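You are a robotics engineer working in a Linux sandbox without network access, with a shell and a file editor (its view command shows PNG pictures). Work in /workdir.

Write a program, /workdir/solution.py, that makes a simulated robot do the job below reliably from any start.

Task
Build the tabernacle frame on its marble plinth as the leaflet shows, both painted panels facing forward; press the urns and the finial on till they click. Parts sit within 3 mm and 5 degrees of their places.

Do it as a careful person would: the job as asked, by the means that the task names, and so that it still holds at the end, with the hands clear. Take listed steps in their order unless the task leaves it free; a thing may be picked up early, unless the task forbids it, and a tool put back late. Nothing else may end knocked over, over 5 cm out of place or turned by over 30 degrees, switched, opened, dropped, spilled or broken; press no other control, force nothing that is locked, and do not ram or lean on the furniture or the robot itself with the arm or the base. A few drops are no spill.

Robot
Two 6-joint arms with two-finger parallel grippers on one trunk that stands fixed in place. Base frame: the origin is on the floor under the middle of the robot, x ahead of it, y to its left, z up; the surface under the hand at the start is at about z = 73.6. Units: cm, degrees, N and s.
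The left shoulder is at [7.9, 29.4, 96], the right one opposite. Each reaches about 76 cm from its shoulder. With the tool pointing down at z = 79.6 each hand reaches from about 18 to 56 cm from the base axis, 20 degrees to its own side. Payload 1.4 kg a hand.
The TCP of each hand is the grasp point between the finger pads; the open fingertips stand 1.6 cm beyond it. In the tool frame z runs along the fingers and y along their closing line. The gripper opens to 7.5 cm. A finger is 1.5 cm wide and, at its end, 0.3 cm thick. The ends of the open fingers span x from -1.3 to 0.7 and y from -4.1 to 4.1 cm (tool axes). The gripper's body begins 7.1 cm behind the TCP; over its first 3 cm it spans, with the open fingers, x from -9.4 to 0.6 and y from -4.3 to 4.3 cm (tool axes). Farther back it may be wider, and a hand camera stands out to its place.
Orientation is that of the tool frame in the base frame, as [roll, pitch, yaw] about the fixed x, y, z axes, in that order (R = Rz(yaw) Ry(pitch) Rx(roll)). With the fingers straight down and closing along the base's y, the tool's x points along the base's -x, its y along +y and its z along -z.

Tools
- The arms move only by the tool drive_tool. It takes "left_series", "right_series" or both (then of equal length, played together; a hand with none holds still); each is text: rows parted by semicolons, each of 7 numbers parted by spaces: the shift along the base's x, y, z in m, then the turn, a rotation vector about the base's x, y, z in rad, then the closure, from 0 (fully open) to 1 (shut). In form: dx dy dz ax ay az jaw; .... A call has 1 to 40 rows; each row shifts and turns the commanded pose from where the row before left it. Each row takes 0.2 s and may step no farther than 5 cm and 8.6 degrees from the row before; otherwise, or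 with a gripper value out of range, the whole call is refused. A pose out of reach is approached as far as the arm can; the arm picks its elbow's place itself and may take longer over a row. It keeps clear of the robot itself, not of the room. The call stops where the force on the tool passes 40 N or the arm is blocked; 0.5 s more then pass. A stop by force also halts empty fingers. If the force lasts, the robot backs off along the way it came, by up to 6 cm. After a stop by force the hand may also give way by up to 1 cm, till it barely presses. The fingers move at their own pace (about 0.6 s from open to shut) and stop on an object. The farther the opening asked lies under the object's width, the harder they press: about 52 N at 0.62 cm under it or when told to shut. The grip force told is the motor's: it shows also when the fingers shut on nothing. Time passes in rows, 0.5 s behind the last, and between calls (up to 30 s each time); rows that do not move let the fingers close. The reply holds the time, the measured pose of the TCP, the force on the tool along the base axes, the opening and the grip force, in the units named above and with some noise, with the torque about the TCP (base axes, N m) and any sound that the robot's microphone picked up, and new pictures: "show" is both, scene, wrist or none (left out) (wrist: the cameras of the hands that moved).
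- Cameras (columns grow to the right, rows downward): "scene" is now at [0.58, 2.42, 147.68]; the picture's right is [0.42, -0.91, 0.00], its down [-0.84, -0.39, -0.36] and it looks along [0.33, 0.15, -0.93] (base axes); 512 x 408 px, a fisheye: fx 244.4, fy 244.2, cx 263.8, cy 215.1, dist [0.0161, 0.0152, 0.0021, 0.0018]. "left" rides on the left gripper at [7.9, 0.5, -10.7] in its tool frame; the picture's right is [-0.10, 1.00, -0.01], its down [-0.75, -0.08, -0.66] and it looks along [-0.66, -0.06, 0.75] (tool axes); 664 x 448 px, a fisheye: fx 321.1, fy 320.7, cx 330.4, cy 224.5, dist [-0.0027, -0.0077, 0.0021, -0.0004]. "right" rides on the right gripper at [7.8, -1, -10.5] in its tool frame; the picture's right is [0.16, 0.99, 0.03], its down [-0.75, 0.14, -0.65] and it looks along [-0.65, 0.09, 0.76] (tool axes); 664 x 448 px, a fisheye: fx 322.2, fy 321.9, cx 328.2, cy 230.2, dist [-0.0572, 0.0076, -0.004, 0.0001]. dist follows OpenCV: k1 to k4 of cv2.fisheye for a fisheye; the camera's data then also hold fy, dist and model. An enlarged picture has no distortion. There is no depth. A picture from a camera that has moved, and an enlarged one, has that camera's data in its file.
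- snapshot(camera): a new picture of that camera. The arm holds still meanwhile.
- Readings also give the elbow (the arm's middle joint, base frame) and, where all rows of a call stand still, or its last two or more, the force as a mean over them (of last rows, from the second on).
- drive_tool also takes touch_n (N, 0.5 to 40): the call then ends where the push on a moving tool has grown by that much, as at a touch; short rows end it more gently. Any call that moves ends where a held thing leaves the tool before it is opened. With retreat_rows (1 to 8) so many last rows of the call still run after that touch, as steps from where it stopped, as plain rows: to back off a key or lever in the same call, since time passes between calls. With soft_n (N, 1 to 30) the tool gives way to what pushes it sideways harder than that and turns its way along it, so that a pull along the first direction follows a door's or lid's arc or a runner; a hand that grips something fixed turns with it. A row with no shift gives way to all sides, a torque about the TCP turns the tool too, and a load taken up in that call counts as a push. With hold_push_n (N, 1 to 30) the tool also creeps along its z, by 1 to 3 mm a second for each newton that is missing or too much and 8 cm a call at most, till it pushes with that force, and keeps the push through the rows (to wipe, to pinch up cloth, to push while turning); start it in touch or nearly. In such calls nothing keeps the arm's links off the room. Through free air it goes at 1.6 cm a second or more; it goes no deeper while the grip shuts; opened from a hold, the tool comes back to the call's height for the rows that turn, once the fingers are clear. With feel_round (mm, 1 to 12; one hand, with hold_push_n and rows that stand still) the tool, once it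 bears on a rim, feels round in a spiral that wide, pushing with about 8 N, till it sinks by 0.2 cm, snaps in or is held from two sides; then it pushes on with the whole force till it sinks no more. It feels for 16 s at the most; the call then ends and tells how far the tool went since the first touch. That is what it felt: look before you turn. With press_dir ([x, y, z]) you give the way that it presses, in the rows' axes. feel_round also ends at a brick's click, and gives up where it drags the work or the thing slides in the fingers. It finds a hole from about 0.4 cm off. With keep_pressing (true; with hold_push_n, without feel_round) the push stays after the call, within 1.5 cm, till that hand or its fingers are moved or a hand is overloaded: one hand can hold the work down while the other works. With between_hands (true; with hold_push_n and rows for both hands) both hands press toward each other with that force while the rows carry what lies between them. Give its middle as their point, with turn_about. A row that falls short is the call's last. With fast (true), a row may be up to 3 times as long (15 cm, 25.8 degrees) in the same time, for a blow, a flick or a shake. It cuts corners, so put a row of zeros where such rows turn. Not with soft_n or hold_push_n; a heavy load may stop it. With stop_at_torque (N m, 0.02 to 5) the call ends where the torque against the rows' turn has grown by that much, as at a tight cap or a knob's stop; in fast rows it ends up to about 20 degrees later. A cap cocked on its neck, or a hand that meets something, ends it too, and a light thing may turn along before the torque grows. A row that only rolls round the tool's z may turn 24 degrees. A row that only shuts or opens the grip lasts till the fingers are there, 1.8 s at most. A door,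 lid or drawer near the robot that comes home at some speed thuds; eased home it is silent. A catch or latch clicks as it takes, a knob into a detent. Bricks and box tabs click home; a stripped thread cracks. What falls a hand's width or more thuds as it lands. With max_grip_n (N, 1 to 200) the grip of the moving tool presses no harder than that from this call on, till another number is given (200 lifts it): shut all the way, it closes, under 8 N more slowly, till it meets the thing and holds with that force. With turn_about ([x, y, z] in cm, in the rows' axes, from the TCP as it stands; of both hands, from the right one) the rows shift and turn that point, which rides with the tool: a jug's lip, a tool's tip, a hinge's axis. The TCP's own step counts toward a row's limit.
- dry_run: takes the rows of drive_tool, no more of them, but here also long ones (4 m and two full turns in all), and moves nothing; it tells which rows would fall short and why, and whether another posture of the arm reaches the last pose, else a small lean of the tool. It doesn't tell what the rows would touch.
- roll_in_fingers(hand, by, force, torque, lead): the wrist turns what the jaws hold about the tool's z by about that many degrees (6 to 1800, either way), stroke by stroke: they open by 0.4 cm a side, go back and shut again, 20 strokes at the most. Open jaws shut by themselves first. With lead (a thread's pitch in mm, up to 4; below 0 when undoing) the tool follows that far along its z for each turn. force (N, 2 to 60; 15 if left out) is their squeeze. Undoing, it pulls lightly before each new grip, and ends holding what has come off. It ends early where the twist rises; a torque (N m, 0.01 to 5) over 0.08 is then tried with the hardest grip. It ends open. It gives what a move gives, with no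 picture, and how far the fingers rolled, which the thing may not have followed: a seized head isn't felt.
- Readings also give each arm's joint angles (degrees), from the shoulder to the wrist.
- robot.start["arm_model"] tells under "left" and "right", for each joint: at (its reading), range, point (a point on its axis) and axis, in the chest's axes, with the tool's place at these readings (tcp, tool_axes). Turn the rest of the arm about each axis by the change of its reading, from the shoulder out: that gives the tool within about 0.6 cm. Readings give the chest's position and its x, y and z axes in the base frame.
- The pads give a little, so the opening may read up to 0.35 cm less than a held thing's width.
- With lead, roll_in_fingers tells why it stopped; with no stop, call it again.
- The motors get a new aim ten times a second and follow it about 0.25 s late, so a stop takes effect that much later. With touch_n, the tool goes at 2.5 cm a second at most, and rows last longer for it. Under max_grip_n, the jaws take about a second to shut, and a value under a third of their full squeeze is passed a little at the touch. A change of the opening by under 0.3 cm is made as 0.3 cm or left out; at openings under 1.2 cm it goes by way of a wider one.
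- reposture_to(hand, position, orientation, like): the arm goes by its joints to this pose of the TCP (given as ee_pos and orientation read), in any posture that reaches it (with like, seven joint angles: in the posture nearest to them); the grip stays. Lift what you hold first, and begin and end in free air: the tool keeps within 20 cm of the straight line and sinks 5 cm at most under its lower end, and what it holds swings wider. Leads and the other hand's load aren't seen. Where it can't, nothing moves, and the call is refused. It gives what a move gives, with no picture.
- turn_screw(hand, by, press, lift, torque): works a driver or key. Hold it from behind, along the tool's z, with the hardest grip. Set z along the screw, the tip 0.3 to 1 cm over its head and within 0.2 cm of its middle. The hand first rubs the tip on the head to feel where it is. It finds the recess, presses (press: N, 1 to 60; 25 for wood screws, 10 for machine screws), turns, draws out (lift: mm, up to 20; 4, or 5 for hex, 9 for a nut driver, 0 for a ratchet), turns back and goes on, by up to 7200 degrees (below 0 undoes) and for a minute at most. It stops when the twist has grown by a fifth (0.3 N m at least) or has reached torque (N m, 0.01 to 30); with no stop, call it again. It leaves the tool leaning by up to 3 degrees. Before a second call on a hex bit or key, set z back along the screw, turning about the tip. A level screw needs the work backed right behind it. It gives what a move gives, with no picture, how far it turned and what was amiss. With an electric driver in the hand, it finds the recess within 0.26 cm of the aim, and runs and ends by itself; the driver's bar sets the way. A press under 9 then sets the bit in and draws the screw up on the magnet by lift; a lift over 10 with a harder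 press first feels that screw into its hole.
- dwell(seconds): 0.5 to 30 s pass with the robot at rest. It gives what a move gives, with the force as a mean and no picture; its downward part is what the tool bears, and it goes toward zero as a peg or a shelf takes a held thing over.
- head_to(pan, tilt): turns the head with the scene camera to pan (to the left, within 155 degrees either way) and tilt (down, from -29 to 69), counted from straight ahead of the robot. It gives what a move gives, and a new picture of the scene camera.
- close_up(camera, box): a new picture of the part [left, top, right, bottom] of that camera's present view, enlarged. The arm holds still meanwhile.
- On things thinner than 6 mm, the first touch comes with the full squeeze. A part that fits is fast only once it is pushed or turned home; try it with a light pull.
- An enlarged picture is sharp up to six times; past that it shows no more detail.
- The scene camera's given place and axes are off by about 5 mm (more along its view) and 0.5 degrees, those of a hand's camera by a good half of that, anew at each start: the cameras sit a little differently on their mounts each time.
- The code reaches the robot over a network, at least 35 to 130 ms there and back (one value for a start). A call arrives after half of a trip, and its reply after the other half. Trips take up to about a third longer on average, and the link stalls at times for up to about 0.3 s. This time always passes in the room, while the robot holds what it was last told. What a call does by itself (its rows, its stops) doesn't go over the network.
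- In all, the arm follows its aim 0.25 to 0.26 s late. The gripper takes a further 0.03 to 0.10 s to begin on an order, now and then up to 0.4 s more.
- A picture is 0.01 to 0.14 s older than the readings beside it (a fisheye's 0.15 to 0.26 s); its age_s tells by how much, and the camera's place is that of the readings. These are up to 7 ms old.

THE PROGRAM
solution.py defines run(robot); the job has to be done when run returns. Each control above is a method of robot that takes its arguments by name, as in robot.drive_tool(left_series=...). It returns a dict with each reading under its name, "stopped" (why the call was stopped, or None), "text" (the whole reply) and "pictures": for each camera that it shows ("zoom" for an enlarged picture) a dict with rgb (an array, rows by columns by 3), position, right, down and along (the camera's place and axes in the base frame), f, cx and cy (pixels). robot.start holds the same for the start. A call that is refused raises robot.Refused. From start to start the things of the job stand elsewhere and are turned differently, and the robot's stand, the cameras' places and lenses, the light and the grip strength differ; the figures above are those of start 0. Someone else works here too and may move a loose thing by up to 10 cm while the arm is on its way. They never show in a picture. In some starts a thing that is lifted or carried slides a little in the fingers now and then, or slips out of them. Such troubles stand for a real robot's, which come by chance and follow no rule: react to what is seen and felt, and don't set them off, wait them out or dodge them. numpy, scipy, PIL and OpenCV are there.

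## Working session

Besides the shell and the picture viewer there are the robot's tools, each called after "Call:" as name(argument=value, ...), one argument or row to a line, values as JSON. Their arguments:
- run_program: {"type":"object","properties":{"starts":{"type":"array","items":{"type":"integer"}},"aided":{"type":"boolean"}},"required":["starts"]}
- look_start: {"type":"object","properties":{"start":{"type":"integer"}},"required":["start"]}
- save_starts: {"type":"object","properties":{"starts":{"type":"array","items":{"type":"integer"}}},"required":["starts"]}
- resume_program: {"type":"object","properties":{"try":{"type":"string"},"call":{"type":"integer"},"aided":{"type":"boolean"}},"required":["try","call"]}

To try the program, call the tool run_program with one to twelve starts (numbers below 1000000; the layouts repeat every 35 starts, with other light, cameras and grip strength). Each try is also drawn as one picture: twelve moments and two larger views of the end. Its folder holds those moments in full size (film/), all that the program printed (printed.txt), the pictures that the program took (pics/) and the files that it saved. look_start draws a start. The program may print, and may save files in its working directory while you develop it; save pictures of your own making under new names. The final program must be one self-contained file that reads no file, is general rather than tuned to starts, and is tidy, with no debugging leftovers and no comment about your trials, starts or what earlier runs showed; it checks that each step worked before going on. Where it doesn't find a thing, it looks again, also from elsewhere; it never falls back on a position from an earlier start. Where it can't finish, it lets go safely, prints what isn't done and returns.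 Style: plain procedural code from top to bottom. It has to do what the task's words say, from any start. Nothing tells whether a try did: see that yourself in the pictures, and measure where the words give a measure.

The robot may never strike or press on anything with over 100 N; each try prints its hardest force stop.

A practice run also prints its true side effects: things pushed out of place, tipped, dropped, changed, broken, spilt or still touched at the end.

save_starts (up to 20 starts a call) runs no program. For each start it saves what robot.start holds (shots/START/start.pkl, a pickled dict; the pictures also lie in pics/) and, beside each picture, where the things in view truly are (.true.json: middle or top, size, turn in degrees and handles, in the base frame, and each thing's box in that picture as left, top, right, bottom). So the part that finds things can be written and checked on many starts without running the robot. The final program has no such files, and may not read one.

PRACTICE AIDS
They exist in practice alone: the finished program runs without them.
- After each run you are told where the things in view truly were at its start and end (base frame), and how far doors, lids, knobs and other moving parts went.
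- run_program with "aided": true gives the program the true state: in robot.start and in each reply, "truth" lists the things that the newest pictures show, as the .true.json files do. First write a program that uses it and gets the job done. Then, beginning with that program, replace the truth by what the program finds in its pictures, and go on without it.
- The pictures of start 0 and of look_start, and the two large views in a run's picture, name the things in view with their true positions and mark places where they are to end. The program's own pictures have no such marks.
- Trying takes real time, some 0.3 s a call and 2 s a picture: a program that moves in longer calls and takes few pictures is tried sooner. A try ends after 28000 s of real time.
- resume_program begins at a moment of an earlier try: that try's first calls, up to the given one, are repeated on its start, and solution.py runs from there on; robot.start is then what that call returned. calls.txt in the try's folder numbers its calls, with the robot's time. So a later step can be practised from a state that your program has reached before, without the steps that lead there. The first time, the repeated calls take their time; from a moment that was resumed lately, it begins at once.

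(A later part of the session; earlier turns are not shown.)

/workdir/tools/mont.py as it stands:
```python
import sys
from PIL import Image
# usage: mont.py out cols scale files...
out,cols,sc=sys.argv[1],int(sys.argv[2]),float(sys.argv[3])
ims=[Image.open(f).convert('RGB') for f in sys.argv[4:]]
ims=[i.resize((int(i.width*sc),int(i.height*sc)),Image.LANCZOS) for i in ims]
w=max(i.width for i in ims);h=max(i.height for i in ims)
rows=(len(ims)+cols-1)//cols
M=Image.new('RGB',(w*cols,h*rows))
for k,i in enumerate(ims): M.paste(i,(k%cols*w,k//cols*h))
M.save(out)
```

View /workdir/v/a.png

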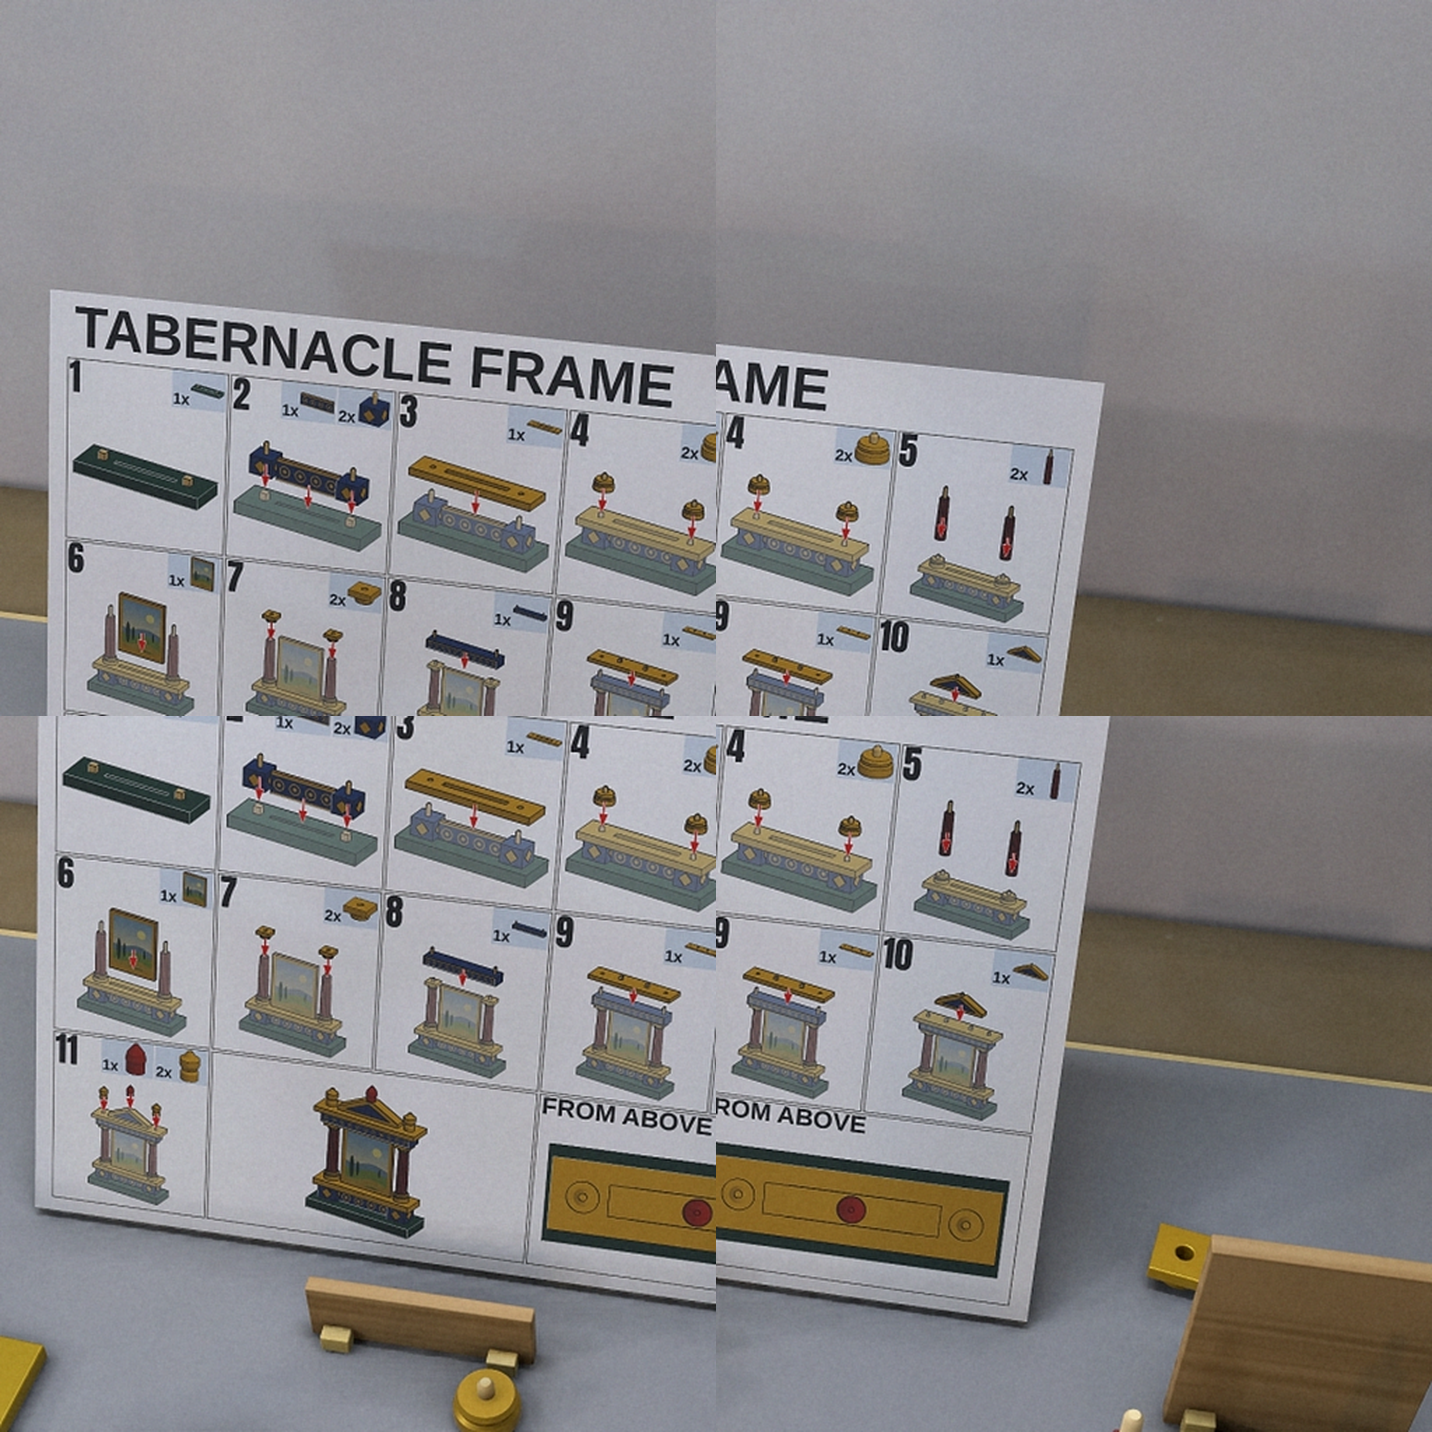

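```bash
cd /workdir; cat > solution.py <<'E'
import numpy as np, time, os, pickle
from scipy.spatial.transform import Rotation as Rot
def proj(cam,P):
    d=np.asarray(P,float)-cam['position']
    x,y,z=d@cam['right'],d@cam['down'],d@cam['along']
    r=np.hypot(x,y); th=np.arctan2(r,z); k=cam['dist']
    td=th*(1+k[0]*th**2+k[1]*th**4+k[2]*th**6+k[3]*th**8)
    return np.array([cam['cx']+cam['f']*td*x/r,cam['cy']+cam['fy']*td*y/r])
def run(robot):
    s=robot.start
    print(os.getcwd(),os.listdir('.'),os.path.exists('/workdir/tools'),os.cpu_count())
    def rows(d,n): return '; '.join(' '.join('%.5f'%v for v in list(np.array(d)/100/n)+[0,0,0,0]) for _ in range(n))
    l=np.array([12,58,98])-s['left_ee_pos']; r=np.array([12,-58,98])-s['right_ee_pos']
    o=robot.drive_tool(left_series=rows(l,14),right_series=rows(r,14))
    print(o['text'])
    o=robot.head_to(pan=5,tilt=60)
    cam=o['pictures']['scene']
    print(o['truth'])
    for t in o['truth']['things'] if isinstance(o['truth'],dict) else o['truth']:
        u=proj(cam,t['centre'])
        h=43
        z=robot.close_up(camera='scene',box=[int(u[0]-h),int(u[1]-h),int(u[0]+h),int(u[1]+h)])
        print(t['name'],z['text'],[q['name'] for q in z.get('truth',[])])
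E
```

```text
(no output)
```

Call:
run_program(
  starts=[0],
  aided=true,
)

```text
start 0: the program ran to its end; ended at 5 s after 18 calls; force stops 0; side effects: none; picture: runs/005_start0/film.png
truly, at the start (base frame, cm): marble plinth middle [37.2, 19.0, 76.1], turned 17.0 degrees; blue pedestal middle [36.3, -14.7, 77.0], turned -38.0 degrees; column base middle [51.8, 9.6, 75.8], turned -116.0 degrees; red column middle [45.8, -11.0, 80.3], turned -20.0 degrees; column capital middle [49.5, -16.8, 75.3], turned -115.0 degrees; blue pedestal middle [43.3, 0.5, 77.0], turned 35.0 degrees; column base middle [28.8, -33.0, 75.8], turned 147.0 degrees; red column middle [45.3, -21.8, 80.3], turned -34.0 degrees; column capital middle [61.7, -15.8, 75.3], turned 75.0 degrees; blue apron panel middle [55.4, 13.1, 76.3], turned 85.0 degrees; gilt sill middle [35.6, 45.9, 75.1], turned -86.0 degrees; landscape panel middle [53.0, -19.7, 81.0], turned 85.0 degrees; blue frieze middle [42.5, 41.0, 76.6], turned 83.0 degrees; gilt cornice middle [52.0, 41.6, 75.4], turned 81.0 degrees; gilt pediment middle [62.9, 46.2, 76.8], turned 127.0 degrees; gilt urn middle [34.7, 5.4, 75.7], turned 156.0 degrees
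truly, at the end (base frame, cm): marble plinth middle [37.2, 19.0, 76.1], turned 17.0 degrees; blue pedestal middle [36.3, -14.7, 77.0], turned -38.0 degrees; column base middle [51.8, 9.6, 75.8], turned -116.0 degrees; red column middle [45.8, -11.0, 80.3], turned -20.0 degrees; column capital middle [49.5, -16.8, 75.3], turned -115.0 degrees; blue pedestal middle [43.3, 0.5, 77.0], turned 35.0 degrees; column base middle [28.8, -33.0, 75.8], turned 147.0 degrees; red column middle [45.3, -21.8, 80.3], turned -34.0 degrees; column capital middle [61.7, -15.8, 75.3], turned 75.0 degrees; blue apron panel middle [55.4, 13.1, 76.3], turned 85.0 degrees; gilt sill middle [35.6, 45.9, 75.1], turned -86.0 degrees; landscape panel middle [53.0, -19.7, 81.0], turned 85.0 degrees; blue frieze middle [42.5, 41.0, 76.6], turned 83.0 degrees; gilt cornice middle [52.0, 41.6, 75.4], turned 81.0 degrees; gilt pediment middle [62.9, 46.2, 76.8], turned 127.0 degrees; gilt urn middle [34.7, 5.4, 75.7], turned 156.0 degrees
, cx and cy of its own ['marble plinth', 'blue pedestal', 'column base', 'red column', 'column capital', 'blue pedestal', 'column base', 'red column', 'column capital', 'blue apron panel', 'gilt sill', 'landscape panel', 'blue frieze', 'gilt cornice', 'gilt pediment', 'gilt urn']
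blue apron panel 5.68 times; it has an f, cx and cy of its own ['marble plinth', 'blue pedestal', 'column base', 'red column', 'column capital', 'blue pedestal', 'column base', 'red column', 'column capital', 'blue apron panel', 'gilt sill', 'landscape panel', 'blue frieze', 'gilt cornice', 'gilt pediment', 'gilt urn']
gilt sill 4.56 times; it has an f, cx and cy of its own ['marble plinth', 'blue pedestal', 'column base', 'red column', 'column capital', 'blue pedestal', 'column base', 'red column', 'column capital', 'blue apron panel', 'gilt sill', 'landscape panel', 'blue frieze', 'gilt cornice', 'gilt pediment', 'gilt urn']
landscape panel 5.26 times; it has an f, cx and cy of its own ['marble plinth', 'blue pedestal', 'column base', 'red column', 'column capital', 'blue pedestal', 'column base', 'red column', 'column capital', 'blue apron panel', 'gilt sill', 'landscape panel', 'blue frieze', 'gilt cornice', 'gilt pediment', 'gilt urn']
blue frieze 4.88 times; it has an f, cx and cy of its own ['marble plinth', 'blue pedestal', 'column base', 'red column', 'column capital', 'blue pedestal', 'column base', 'red column', 'column capital', 'blue apron panel', 'gilt sill', 'landscape panel', 'blue frieze', 'gilt cornice', 'gilt pediment', 'gilt urn']
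gilt cornice 4.88 times; it has an f, cx and cy of its own ['marble plinth', 'blue pedestal', 'column base', 'red column', 'column capital', 'blue pedestal', 'column base', 'red column', 'column capital', 'blue apron panel', 'gilt sill', 'landscape panel', 'blue frieze', 'gilt cornice', 'gilt pediment', 'gilt urn']
gilt pediment 4.65 times; it has an f, cx and cy of its own ['marble plinth', 'blue pedestal', 'column base', 'red column', 'column capital', 'blue pedestal', 'column base', 'red column', 'column capital', 'blue apron panel', 'gilt sill', 'landscape panel', 'blue frieze', 'gilt cornice', 'gilt pediment', 'gilt urn']
gilt urn 5.75 times; it has an f, cx and cy of its own ['marble plinth', 'blue pedestal', 'column base', 'red column', 'column capital', 'blue pedestal', 'column base', 'red column', 'column capital', 'blue apron panel', 'gilt sill', 'landscape panel', 'blue frieze', 'gilt cornice', 'gilt pediment', 'gilt urn']
```

```bash
cd /workdir; head -25 runs/005_start0/printed.txt | cut -c1-900; ls runs/005_start0/pics | tr '\n' ' '; P=runs/005_start0/pics; python tools/mont.py v/a.png 3 1 $P/003_zoom.png $P/004_zoom.png $P/007_zoom.png $P/013_zoom.png $P/016_zoom.png $P/018_zoom.png
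```

```text
/workdir/runs/005_start0 ['.link', 'solution.py', 'printed.txt', 'pics'] True 2
t: 2.9
left_ee_pos: [18.22, 47.59, 97.71]
left_orientation: [178.9, -0.1, 180.0]
left_wrist_force: [0.9, 0.9, 0.9]
left_ft_torque: [-0.01, -0.01, -0.02]
left_grip_width: 7.49
left_grip_force: 0.0
left_joint angles: [-46.1, -7.2, 0.0, 112.1, 74.4, 90.8, -46.1]
left_elbow: [5.11, 28.99, 122.19]
right_ee_pos: [19.02, -42.1, 99.21]
right_orientation: [179.0, 1.0, -171.5]
right_wrist_force: [1.3, 5.9, -1.1]
right_ft_torque: [0.05, 0.05, -0.05]
right_grip_width: 7.49
right_grip_force: 0.0
right_joint angles: [-34.5, -14.0, 0.0, 113.9, 80.1, 88.6, -43.1]
right_elbow: [2.37, -27.5, 121.61]
left joints allow a turn about the tool's z of: [70.0, -180.0]
right joints allow a turn about the tool's z of: [180.0, -70.0]
the right forearm leant on something, up to 39 N
chest position: [-0.0, -0.01, 96.0]
chest axes: [[1.0, 0.0, 0.0], [0.0, 1.0, -0.0001], [0.0, 0.0001, 1.0]]
head pan, tilt: [25.0, 68.8]
hardest press of base, trunk or arm so far: 37 N
000_left.json 000_left.png 000_right.json 000_right.png 000_scene.json 000_scene.png 002_scene.json 002_scene.png 003_zoom.json 003_zoom.png 004_zoom.json 004_zoom.png 005_zoom.json 005_zoom.png 006_zoom.json 006_zoom.png 007_zoom.json 007_zoom.png 008_zoom.json 008_zoom.png 009_zoom.json 009_zoom.png 010_zoom.json 010_zoom.png 011_zoom.json 011_zoom.png 012_zoom.json 012_zoom.png 013_zoom.json 013_zoom.png 014_zoom.json 014_zoom.png 015_zoom.json 015_zoom.png 016_zoom.json 016_zoom.png 017_zoom.json 017_zoom.png 018_zoom.json 018_zoom.png 
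```

View /workdir/v/a.png

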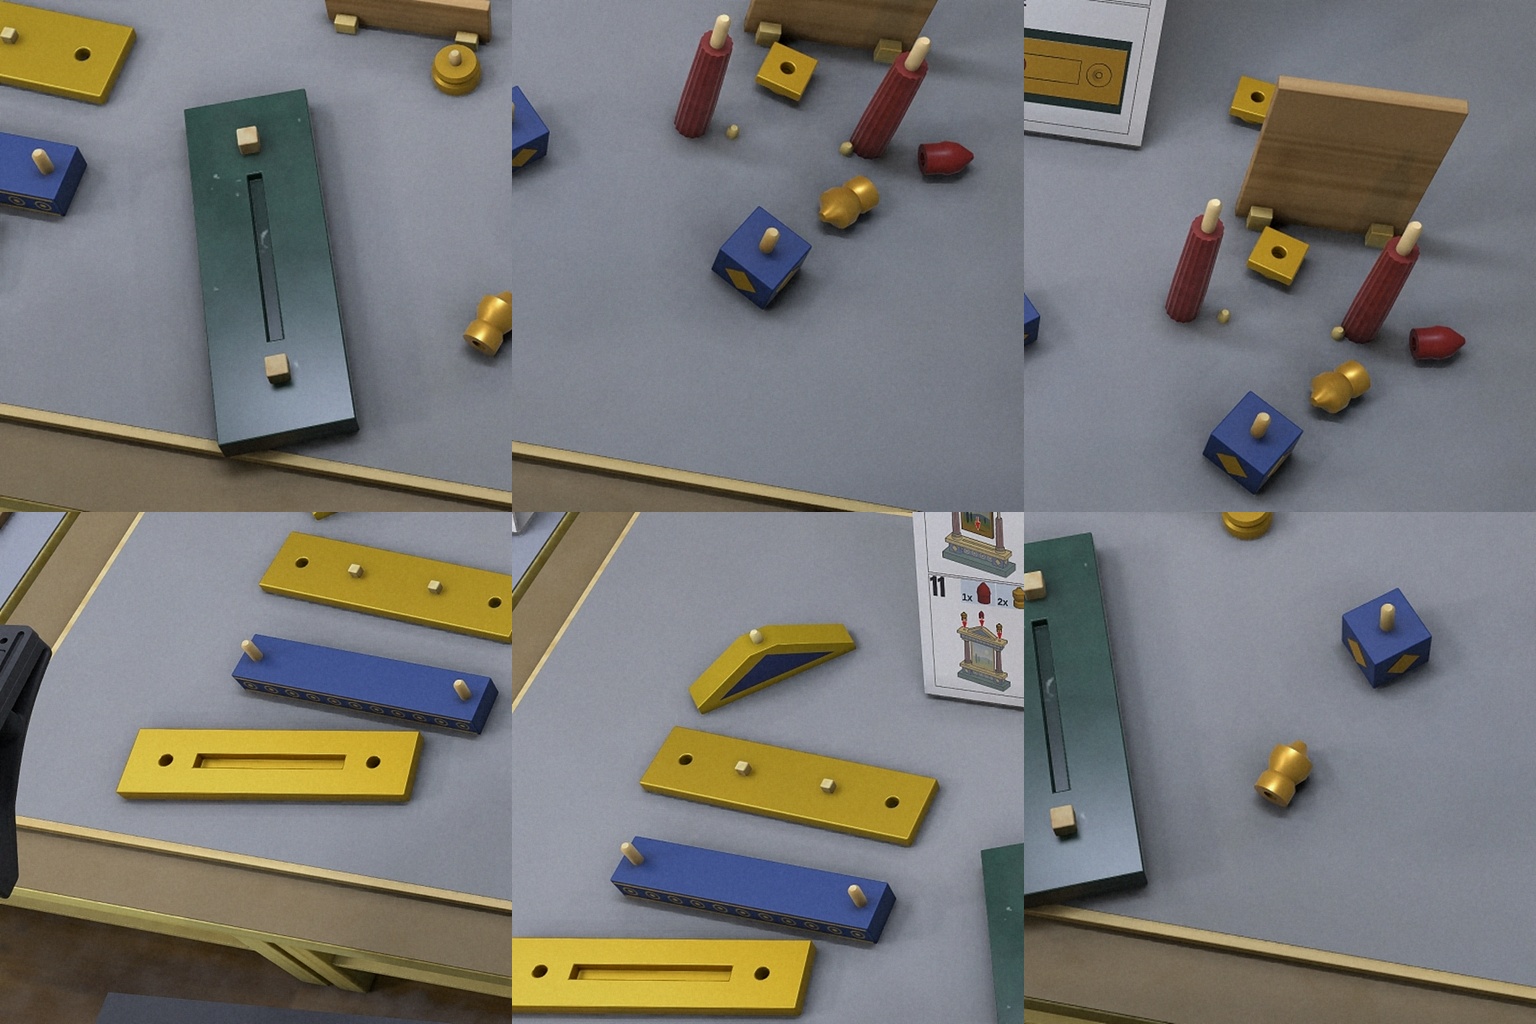

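```bash
cd /workdir; cat > tools/lay.py <<'E'
import json,glob,sys,pickle,numpy as np,cv2
def things(s):
    seen={}
    for f in sorted(glob.glob(f'/workdir/shots/{s}/pics/*.true.json')):
        for t in json.load(open(f))['things']:
            seen[(t['name'],tuple(t['centre']))]=t
    return list(seen.values())
if __name__=='__main__':
    tiles=[]
    col={'marble plinth':(40,90,40),'blue pedestal':(200,60,30),'column base':(0,170,220),'red column':(30,30,200),'column capital':(0,220,255),'blue apron panel':(200,120,0),'gilt sill':(0,200,200),'landscape panel':(40,80,140),'blue frieze':(255,0,0),'gilt cornice':(0,160,160),'gilt pediment':(0,120,200),'gilt urn':(200,0,200)}
    for s in range(35):
        im=np.full((240,360,3),235,np.uint8)
        P=lambda x,y:(int(200-3*y),int(250-3*x))
        for g in range(20,81,20): cv2.line(im,P(g,-60),P(g,70),(200,200,200))
        for g in range(-40,61,20): cv2.line(im,P(0,g),P(90,g),(200,200,200) if g else (150,150,150))
        for t in things(s):
            a=np.radians(t['yaw']);R=np.array([[np.cos(a),-np.sin(a)],[np.sin(a),np.cos(a)]])
            c=np.array([[1,1],[1,-1],[-1,-1],[-1,1]])*np.array(t['size'][:2])/2@R.T+t['centre'][:2]
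            cv2.fillPoly(im,[np.array([P(*p) for p in c])],col.get(t['name'],(0,0,0)))
        cv2.putText(im,str(s),(3,15),0,.5,(0,0,0))
        cv2.rectangle(im,(0,0),(359,239),(0,0,0))
        tiles.append(im)
    cv2.imwrite('/workdir/v/lay.png',np.vstack([np.hstack(tiles[i*5:i*5+5]) for i in range(7)]))
    for s in range(40):
        T=things(s)
        p=[t for t in T if t['name']=='marble plinth'][0]
        print(s,p['centre'],p['size'],p['yaw'],p['foot_top_z'],[(t['name'][-6:],t['tilt']) for t in T if t['tilt'] or 'urn' in t['name'] or 'fin' in t['name']],[(t['name'],t['foot_top_z'][0]) for t in T if abs(t['foot_top_z'][0]-p['foot_top_z'][0])>.25])
E
python tools/lay.py
```

```text
0 [37.2, 19.0, 76.1] [21.9, 7.5, 3.2] 17.0 [74.5, 77.7] [('lt urn', 86)] []
1 [38.3, 19.8, 76.8] [21.5, 7.3, 3.1] -75.0 [75.2, 78.3] [('lt urn', 86)] []
2 [36.8, 7.8, 75.9] [20.5, 7.0, 3.0] -148.0 [74.4, 77.4] [('lt urn', 86), ('lt urn', 86)] [('column capital', 73.6)]
3 [48.9, -3.2, 76.4] [21.1, 7.2, 3.1] 67.0 [74.9, 78.0] [('lt urn', 86)] [('gilt urn', 74.4)]
4 [40.2, 11.0, 77.2] [21.0, 7.1, 3.0] 76.0 [75.7, 78.7] [('lt urn', 86)] []
5 [39.4, 21.7, 76.5] [21.6, 7.4, 3.1] 148.0 [74.9, 78.0] [('lt urn', 86)] []
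6 [44.6, 10.3, 76.7] [21.1, 7.2, 3.1] 132.0 [75.1, 78.2] [('lt urn', 86)] []
7 [49.5, -0.4, 75.5] [20.9, 7.1, 3.0] -106.0 [73.9, 77.0] [('lt urn', 86), ('lt urn', 86)] []
8 [48.3, 5.5, 76.7] [21.3, 7.3, 3.1] -79.0 [75.2, 78.3] [('lt urn', 86)] []
9 [44.2, 8.5, 75.7] [20.4, 7.0, 3.0] -168.0 [74.2, 77.2] [('lt urn', 85)] [('column capital', 73.4)]
10 [47.0, 19.6, 77.1] [21.4, 7.3, 3.1] -103.0 [75.6, 78.7] [('lt urn', 86)] []
11 [38.5, 30.2, 75.8] [21.5, 7.3, 3.1] -167.0 [74.3, 77.4] [('lt urn', 86)] []
12 [43.3, -8.3, 76.1] [20.4, 7.0, 3.0] -103.0 [74.6, 77.6] [('destal', 14), ('lt urn', 86)] [('blue pedestal', 73.7), ('gilt urn', 74.2)]
13 [43.1, 8.9, 77.1] [21.1, 7.2, 3.1] 2.0 [75.5, 78.6] [('lt urn', 86)] [('gilt urn', 75.1)]
14 [41.8, 19.5, 76.7] [21.2, 7.2, 3.1] -50.0 [75.2, 78.2] [('lt urn', 86)] []
15 [43.2, 15.2, 76.3] [20.9, 7.1, 3.0] -31.0 [74.7, 77.8] [('lt urn', 86)] []
16 [38.6, 3.8, 76.8] [21.9, 7.5, 3.2] 83.0 [75.2, 78.4] [('lt urn', 86)] []
17 [46.4, -1.3, 76.5] [21.8, 7.4, 3.2] -64.0 [74.9, 78.0] [('lt urn', 86)] []
18 [39.7, 6.5, 76.8] [21.4, 7.3, 3.1] -84.0 [75.2, 78.4] [('lt urn', 86)] []
19 [28.7, 4.4, 75.8] [20.4, 7.0, 3.0] -87.0 [74.3, 77.3] [('lt urn', 86)] []
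20 [45.4, 15.0, 75.6] [20.6, 7.0, 3.0] -2.0 [74.1, 77.1] [('n base', 31), ('lt urn', 87)] [('column base', 73.2), ('gilt urn', 72.9)]
21 [39.3, 4.0, 76.4] [20.4, 6.9, 3.0] -107.0 [74.9, 77.9] [('lt urn', 85)] []
22 [39.0, 11.3, 77.2] [21.5, 7.3, 3.1] -84.0 [75.6, 78.7] [('lt urn', 86)] [('gilt urn', 75.1)]
23 [54.4, 8.0, 76.2] [20.9, 7.1, 3.0] -89.0 [74.7, 77.7] [('lt urn', 86)] []
24 [46.3, 14.6, 76.2] [21.0, 7.2, 3.1] 91.0 [74.7, 77.8] [('lt urn', 86)] []
25 [49.2, 8.4, 76.7] [20.9, 7.1, 3.0] -113.0 [75.2, 78.2] [('lt urn', 86)] []
26 [46.1, 19.2, 76.8] [20.8, 7.1, 3.0] -83.0 [75.3, 78.3] [('lt urn', 86), ('lt urn', 86)] []
27 [46.9, 13.5, 76.5] [20.7, 7.1, 3.0] -71.0 [75.0, 78.0] [('n base', 21), ('n base', 24), ('lt urn', 86), ('lt urn', 86)] [('column base', 73.9), ('column base', 74.1), ('gilt urn', 74.5), ('gilt urn', 74.5)]
28 [43.8, 17.0, 76.1] [20.5, 7.0, 3.0] -108.0 [74.6, 77.6] [('n base', 34), ('lt urn', 86)] [('column base', 73.5)]
29 [37.8, 16.1, 75.7] [20.6, 7.0, 3.0] -162.0 [74.2, 77.2] [('lt urn', 86)] []
30 [44.0, 1.4, 76.1] [21.7, 7.4, 3.2] 96.0 [74.6, 77.7] [('lt urn', 86)] []
31 [47.2, 3.5, 76.3] [21.6, 7.4, 3.1] -103.0 [74.7, 77.9] [('lt urn', 86)] [('gilt urn', 73.4)]
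32 [46.8, -5.0, 76.5] [20.6, 7.0, 3.0] -87.0 [75.0, 78.0] [('lt urn', 86)] []
33 [52.9, 8.4, 76.5] [21.4, 7.3, 3.1] -93.0 [74.9, 78.0] [('lt urn', 86)] []
34 [37.2, 15.5, 75.4] [20.9, 7.1, 3.0] 110.0 [73.9, 76.9] [('lt urn', 86), ('lt urn', 86)] []
35 [37.2, 18.9, 76.1] [21.9, 7.5, 3.2] 17.0 [74.5, 77.7] [('lt urn', 86), ('lt urn', 86)] []
36 [38.3, 19.8, 76.8] [21.5, 7.3, 3.1] -75.0 [75.2, 78.3] [('lt urn', 86)] []
37 [36.8, 7.8, 75.9] [20.5, 7.0, 3.0] -148.0 [74.4, 77.4] [('lt urn', 86), ('lt urn', 86)] [('column capital', 73.6)]
38 [48.9, -3.2, 76.4] [21.1, 7.2, 3.1] 67.0 [74.9, 78.0] [('lt urn', 86)] [('gilt urn', 74.4)]
39 [40.2, 11.0, 77.2] [21.0, 7.1, 3.0] 76.0 [75.7, 78.7] [('lt urn', 86)] []
```

View /workdir/v/lay.png

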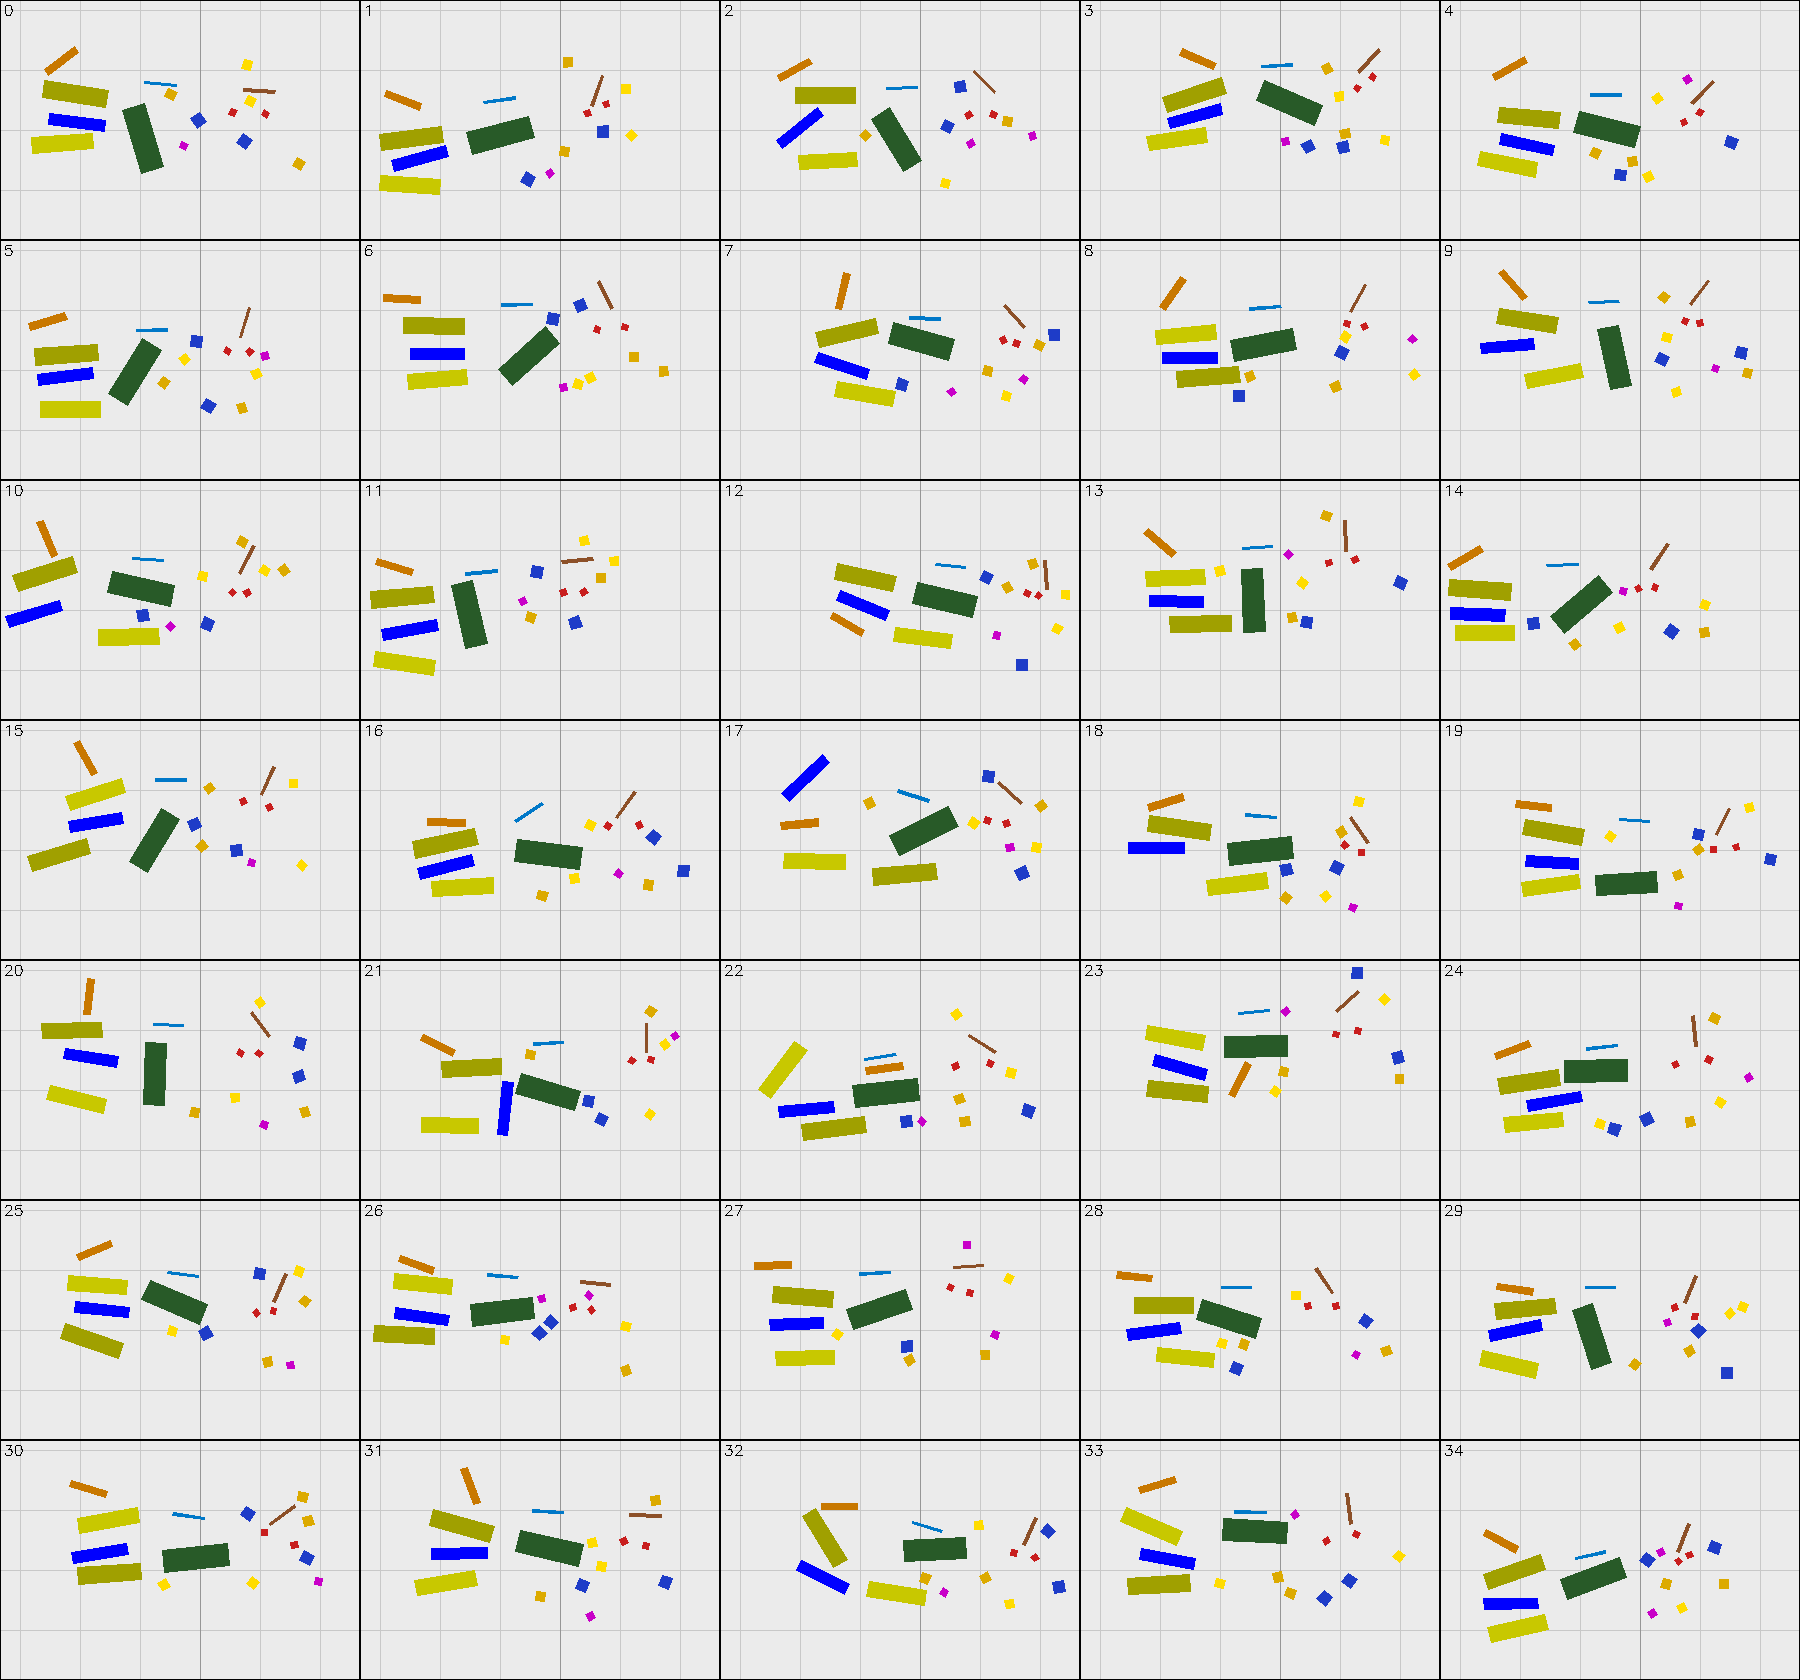

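```bash
cd /workdir; sed -n 22,23p runs/005_start0/printed.txt | cut -c1-700; grep -m1 "centre" runs/005_start0/printed.txt | cut -c1-600; cat > solution.py <<'E'
import numpy as np, time, os, pickle
from scipy.spatial.transform import Rotation as Rot
def run(robot):
    s=robot.start
    def go(d,n,pad=0,**k):
        t=time.time()
        rows=[list(np.array(d)/100/n)+[0,0,0,0]]*n+[[0]*7]*pad
        o=robot.drive_tool(left_series='; '.join(' '.join('%.6f'%v for v in r) for r in rows),**k)
        print(d,o['t'],o['left_ee_pos'],o['left_orientation'],o['left_joint angles'],o['left_wrist_force'],round(time.time()-t,2))
        return o
    print(s['left_ee_pos'])
    o=go([0,0,0],1); print(o.keys())
    go([0,0,0],1)
    go([5,0,-10],5)
    go([0,0,0],1)
    go([0,0,0],1)
    for i in range(6): go([0,.1,0],1)
    for i in range(8): go([0,-.1,0],1)
    for i in range(6): go([.1,0,0],1)
    for i in range(8): go([-.1,0,0],1)
    for i in range(6): go([0,0,.2],1)
    for i in range(6): go([0,0,-.2],1)
    t=time.time(); o=robot.snapshot(camera='left'); print(time.time()-t,o.keys(),o['text'])
    t=time.time(); o=robot.close_up(camera='left',box=[180,0,480,300]); print(time.time()-t,o['text'],o['pictures']['zoom']['rgb'].shape)
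    t=time.time(); o=robot.dry_run(left_series='0.5 0 0 0 0 0 0'); print(time.time()-t,o)
    t=time.time(); o=robot.dwell(seconds=1); print(time.time()-t,o['text'])
E
```

```text
chest position: [-0.0, -0.01, 96.0]
chest axes: [[1.0, 0.0, 0.0], [0.0, 1.0, -0.0001], [0.0, 0.0001, 1.0]]
[{'name': 'marble plinth', 'centre': [37.2, 19.0, 76.1], 'size': [21.9, 7.5, 3.2], 'yaw': 17.0, 'tilt': 0, 'foot_top_z': [74.5, 77.7]}, {'name': 'blue pedestal', 'centre': [36.3, -14.7, 77.0], 'size': [3.8, 3.8, 5.0], 'yaw': -38.0, 'tilt': 0, 'foot_top_z': [74.5, 79.5]}, {'name': 'column base', 'centre': [51.8, 9.6, 75.8], 'size': [3.2, 3.0, 2.5], 'yaw': -116.0, 'tilt': 0, 'foot_top_z': [74.5, 77.0]}, {'name': 'red column', 'centre': [45.8, -11.0, 80.3], 'size': [2.1, 2.1, 11.6], 'yaw': -20.0, 'tilt': 0, 'foot_top_z': [74.5, 86.2]}, {'name': 'column capital', 'centre': [49.5, -16.8, 75.3], 'si
```

Call:
run_program(
  starts=[0],
)

```text
start 0: the program ran to its end; ended at 38 s after 49 calls; force stops 0; side effects: none; picture: runs/006_start0/film.png
truly, at the start (base frame, cm): marble plinth middle [37.2, 19.0, 76.1], turned 17.0 degrees; blue pedestal middle [36.3, -14.7, 77.0], turned -38.0 degrees; column base middle [51.8, 9.6, 75.8], turned -116.0 degrees; red column middle [45.8, -11.0, 80.3], turned -20.0 degrees; column capital middle [49.5, -16.8, 75.3], turned -115.0 degrees; blue pedestal middle [43.3, 0.5, 77.0], turned 35.0 degrees; column base middle [28.8, -33.0, 75.8], turned 147.0 degrees; red column middle [45.3, -21.8, 80.3], turned -34.0 degrees; column capital middle [61.7, -15.8, 75.3], turned 75.0 degrees; blue apron panel middle [55.4, 13.1, 76.3], turned 85.0 degrees; gilt sill middle [35.6, 45.9, 75.1], turned -86.0 degrees; landscape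 panel middle [53.0, -19.7, 81.0], turned 85.0 degrees; blue frieze middle [42.5, 41.0, 76.6], turned 83.0 degrees; gilt cornice middle [52.0, 41.6, 75.4], turned 81.0 degrees; gilt pediment middle [62.9, 46.2, 76.8], turned 127.0 degrees; gilt urn middle [34.7, 5.4, 75.7], turned 156.0 degrees
truly, at the end (base frame, cm): marble plinth middle [37.2, 19.0, 76.1], turned 17.0 degrees; blue pedestal middle [36.3, -14.7, 77.0], turned -38.0 degrees; column base middle [51.8, 9.6, 75.8], turned -116.0 degrees; red column middle [45.8, -11.0, 80.3], turned -20.0 degrees; column capital middle [49.5, -16.8, 75.3], turned -115.0 degrees; blue pedestal middle [43.3, 0.5, 77.0], turned 35.0 degrees; column base middle [28.8, -33.0, 75.8], turned 147.0 degrees; red column middle [45.3, -21.8, 80.3], turned -34.0 degrees; column capital middle [61.7, -15.8, 75.3], turned 75.0 degrees; blue apron panel middle [55.4, 13.1, 76.3], turned 85.0 degrees; gilt sill middle [35.6, 45.9, 75.1], turned -86.0 degrees; landscape panel middle [53.0, -19.7, 81.0], turned 85.0 degrees; blue frieze middle [42.5, 41.0, 76.6], turned 83.0 degrees; gilt cornice middle [52.0, 41.6, 75.4], turned 81.0 degrees; gilt pediment middle [62.9, 46.2, 76.8], turned 127.0 degrees; gilt urn middle [34.7, 5.4, 75.7], turned 156.0 degrees
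[0, 0, 0.2] 30.0 [38.96, 19.7, 87.11] [179.8, -0.3, -179.9] [15.4, 29.3, 0.0, 92.7, 58.3, 90.1, 15.5] [-0.4, 0.7, -1.0] 0.34
[0, 0, 0.2] 30.7 [38.87, 19.73, 87.37] [179.8, -0.3, -179.9] [15.4, 29.0, 0.0, 92.6, 58.7, 90.1, 15.5] [0.2, 0.0, -0.5] 0.32
[0, 0, 0.2] 31.5 [38.84, 19.71, 87.52] [179.8, -0.4, -179.9] [15.5, 28.9, 0.0, 92.4, 59.1, 90.1, 15.5] [-0.1, 0.1, -2.0] 0.32
[0, 0, -0.2] 32.3 [38.92, 19.73, 87.51] [179.8, -0.3, -179.9] [15.4, 28.9, 0.0, 92.3, 59.0, 90.1, 15.5] [1.0, 0.4, -0.6] 0.32
[0, 0, -0.2] 33.1 [39.01, 19.71, 87.46] [179.9, -0.1, -179.8] [15.4, 29.0, 0.0, 92.3, 58.8, 90.1, 15.5] [-0.9, 0.2, 0.8] 0.32
[0, 0, -0.2] 33.9 [38.99, 19.65, 87.32] [179.9, 0.1, -179.9] [15.5, 28.9, 0.0, 92.7, 58.4, 90.1, 15.6] [2.1, -0.9, 0.5] 0.53
[0, 0, -0.2] 34.6 [39.14, 19.66, 87.26] [180.0, 0.4, -179.9] [15.5, 29.0, 0.0, 92.7, 57.9, 90.1, 15.6] [0.2, 0.4, 1.2] 0.31
[0, 0, -0.2] 35.4 [39.12, 19.63, 87.13] [180.0, 0.4, -179.9] [15.5, 29.1, 0.0, 92.9, 57.6, 90.1, 15.6] [-0.1, -0.5, 1.4] 0.31
[0, 0, -0.2] 36.2 [39.12, 19.64, 86.95] [180.0, 0.4, -179.9] [15.5, 29.1, 0.0, 93.2, 57.3, 90.1, 15.6] [0.6, -0.7, 0.9] 0.29
0.7319369316101074 dict_keys(['stopped', 'text', 'taken', 'pictures']) taken
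0.7577826976776123 1.65 times; it has an f, cx and cy of its own (664, 664, 3)
0.09846138954162598 {'stopped': None, 'text': 'left hand would fall short: row 1 (row 1: joint 4 at its end (1 is at the shoulder); short by 37.1 cm and 0.0 degrees; no clear posture reaches the last pose from here)', 'left hand would fall short': 'row 1 (row 1: joint 4 at its end (1 is at the shoulder); short by 37.1 cm and 0.0 degrees; no clear posture reaches the last pose from here)', 'pictures': {}}
0.5544748306274414 t: 38.0
left_ee_pos: [39.12, 19.64, 86.91]
left_orientation: [180.0, 0.3, -179.9]
left_wrist_force: [0.1, 0.2, 1.3]
left_mean force: [0.03, 0.14, 0.79]
left_ft_torque: [0.01, -0.01, -0.03]
left_grip_width: 7.49
left_grip_force: 0.1
left_joint angles: [15.5, 29.2, 0.0, 93.2, 57.2, 90.1, 15.6]
left_elbow: [20.3, 25.99, 119.11]
right_ee_pos: [30.99, -12.73, 100.7]
right_orientation: [-180.0, 0.5, -179.8]
right_wrist_force: [-0.3, -0.5, -0.8]
right_mean force: [-0.19, -0.16, -0.1]
right_ft_torque: [0.0, 0.01, -0.03]
right_grip_width: 7.49
right_grip_force: 0.0
right_joint angles: [30.6, 15.2, 0.0, 81.2, 83.3, 90.2, 30.4]
right_elbow: [13.7, -25.5, 121.49]
chest position: [-0.0, -0.02, 96.0]
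chest axes: [[1.0, 0.0, 0.0], [0.0, 1.0, 0.0], [0.0, 0.0, 1.0]]
head pan, tilt: [25.0, 68.8]
```

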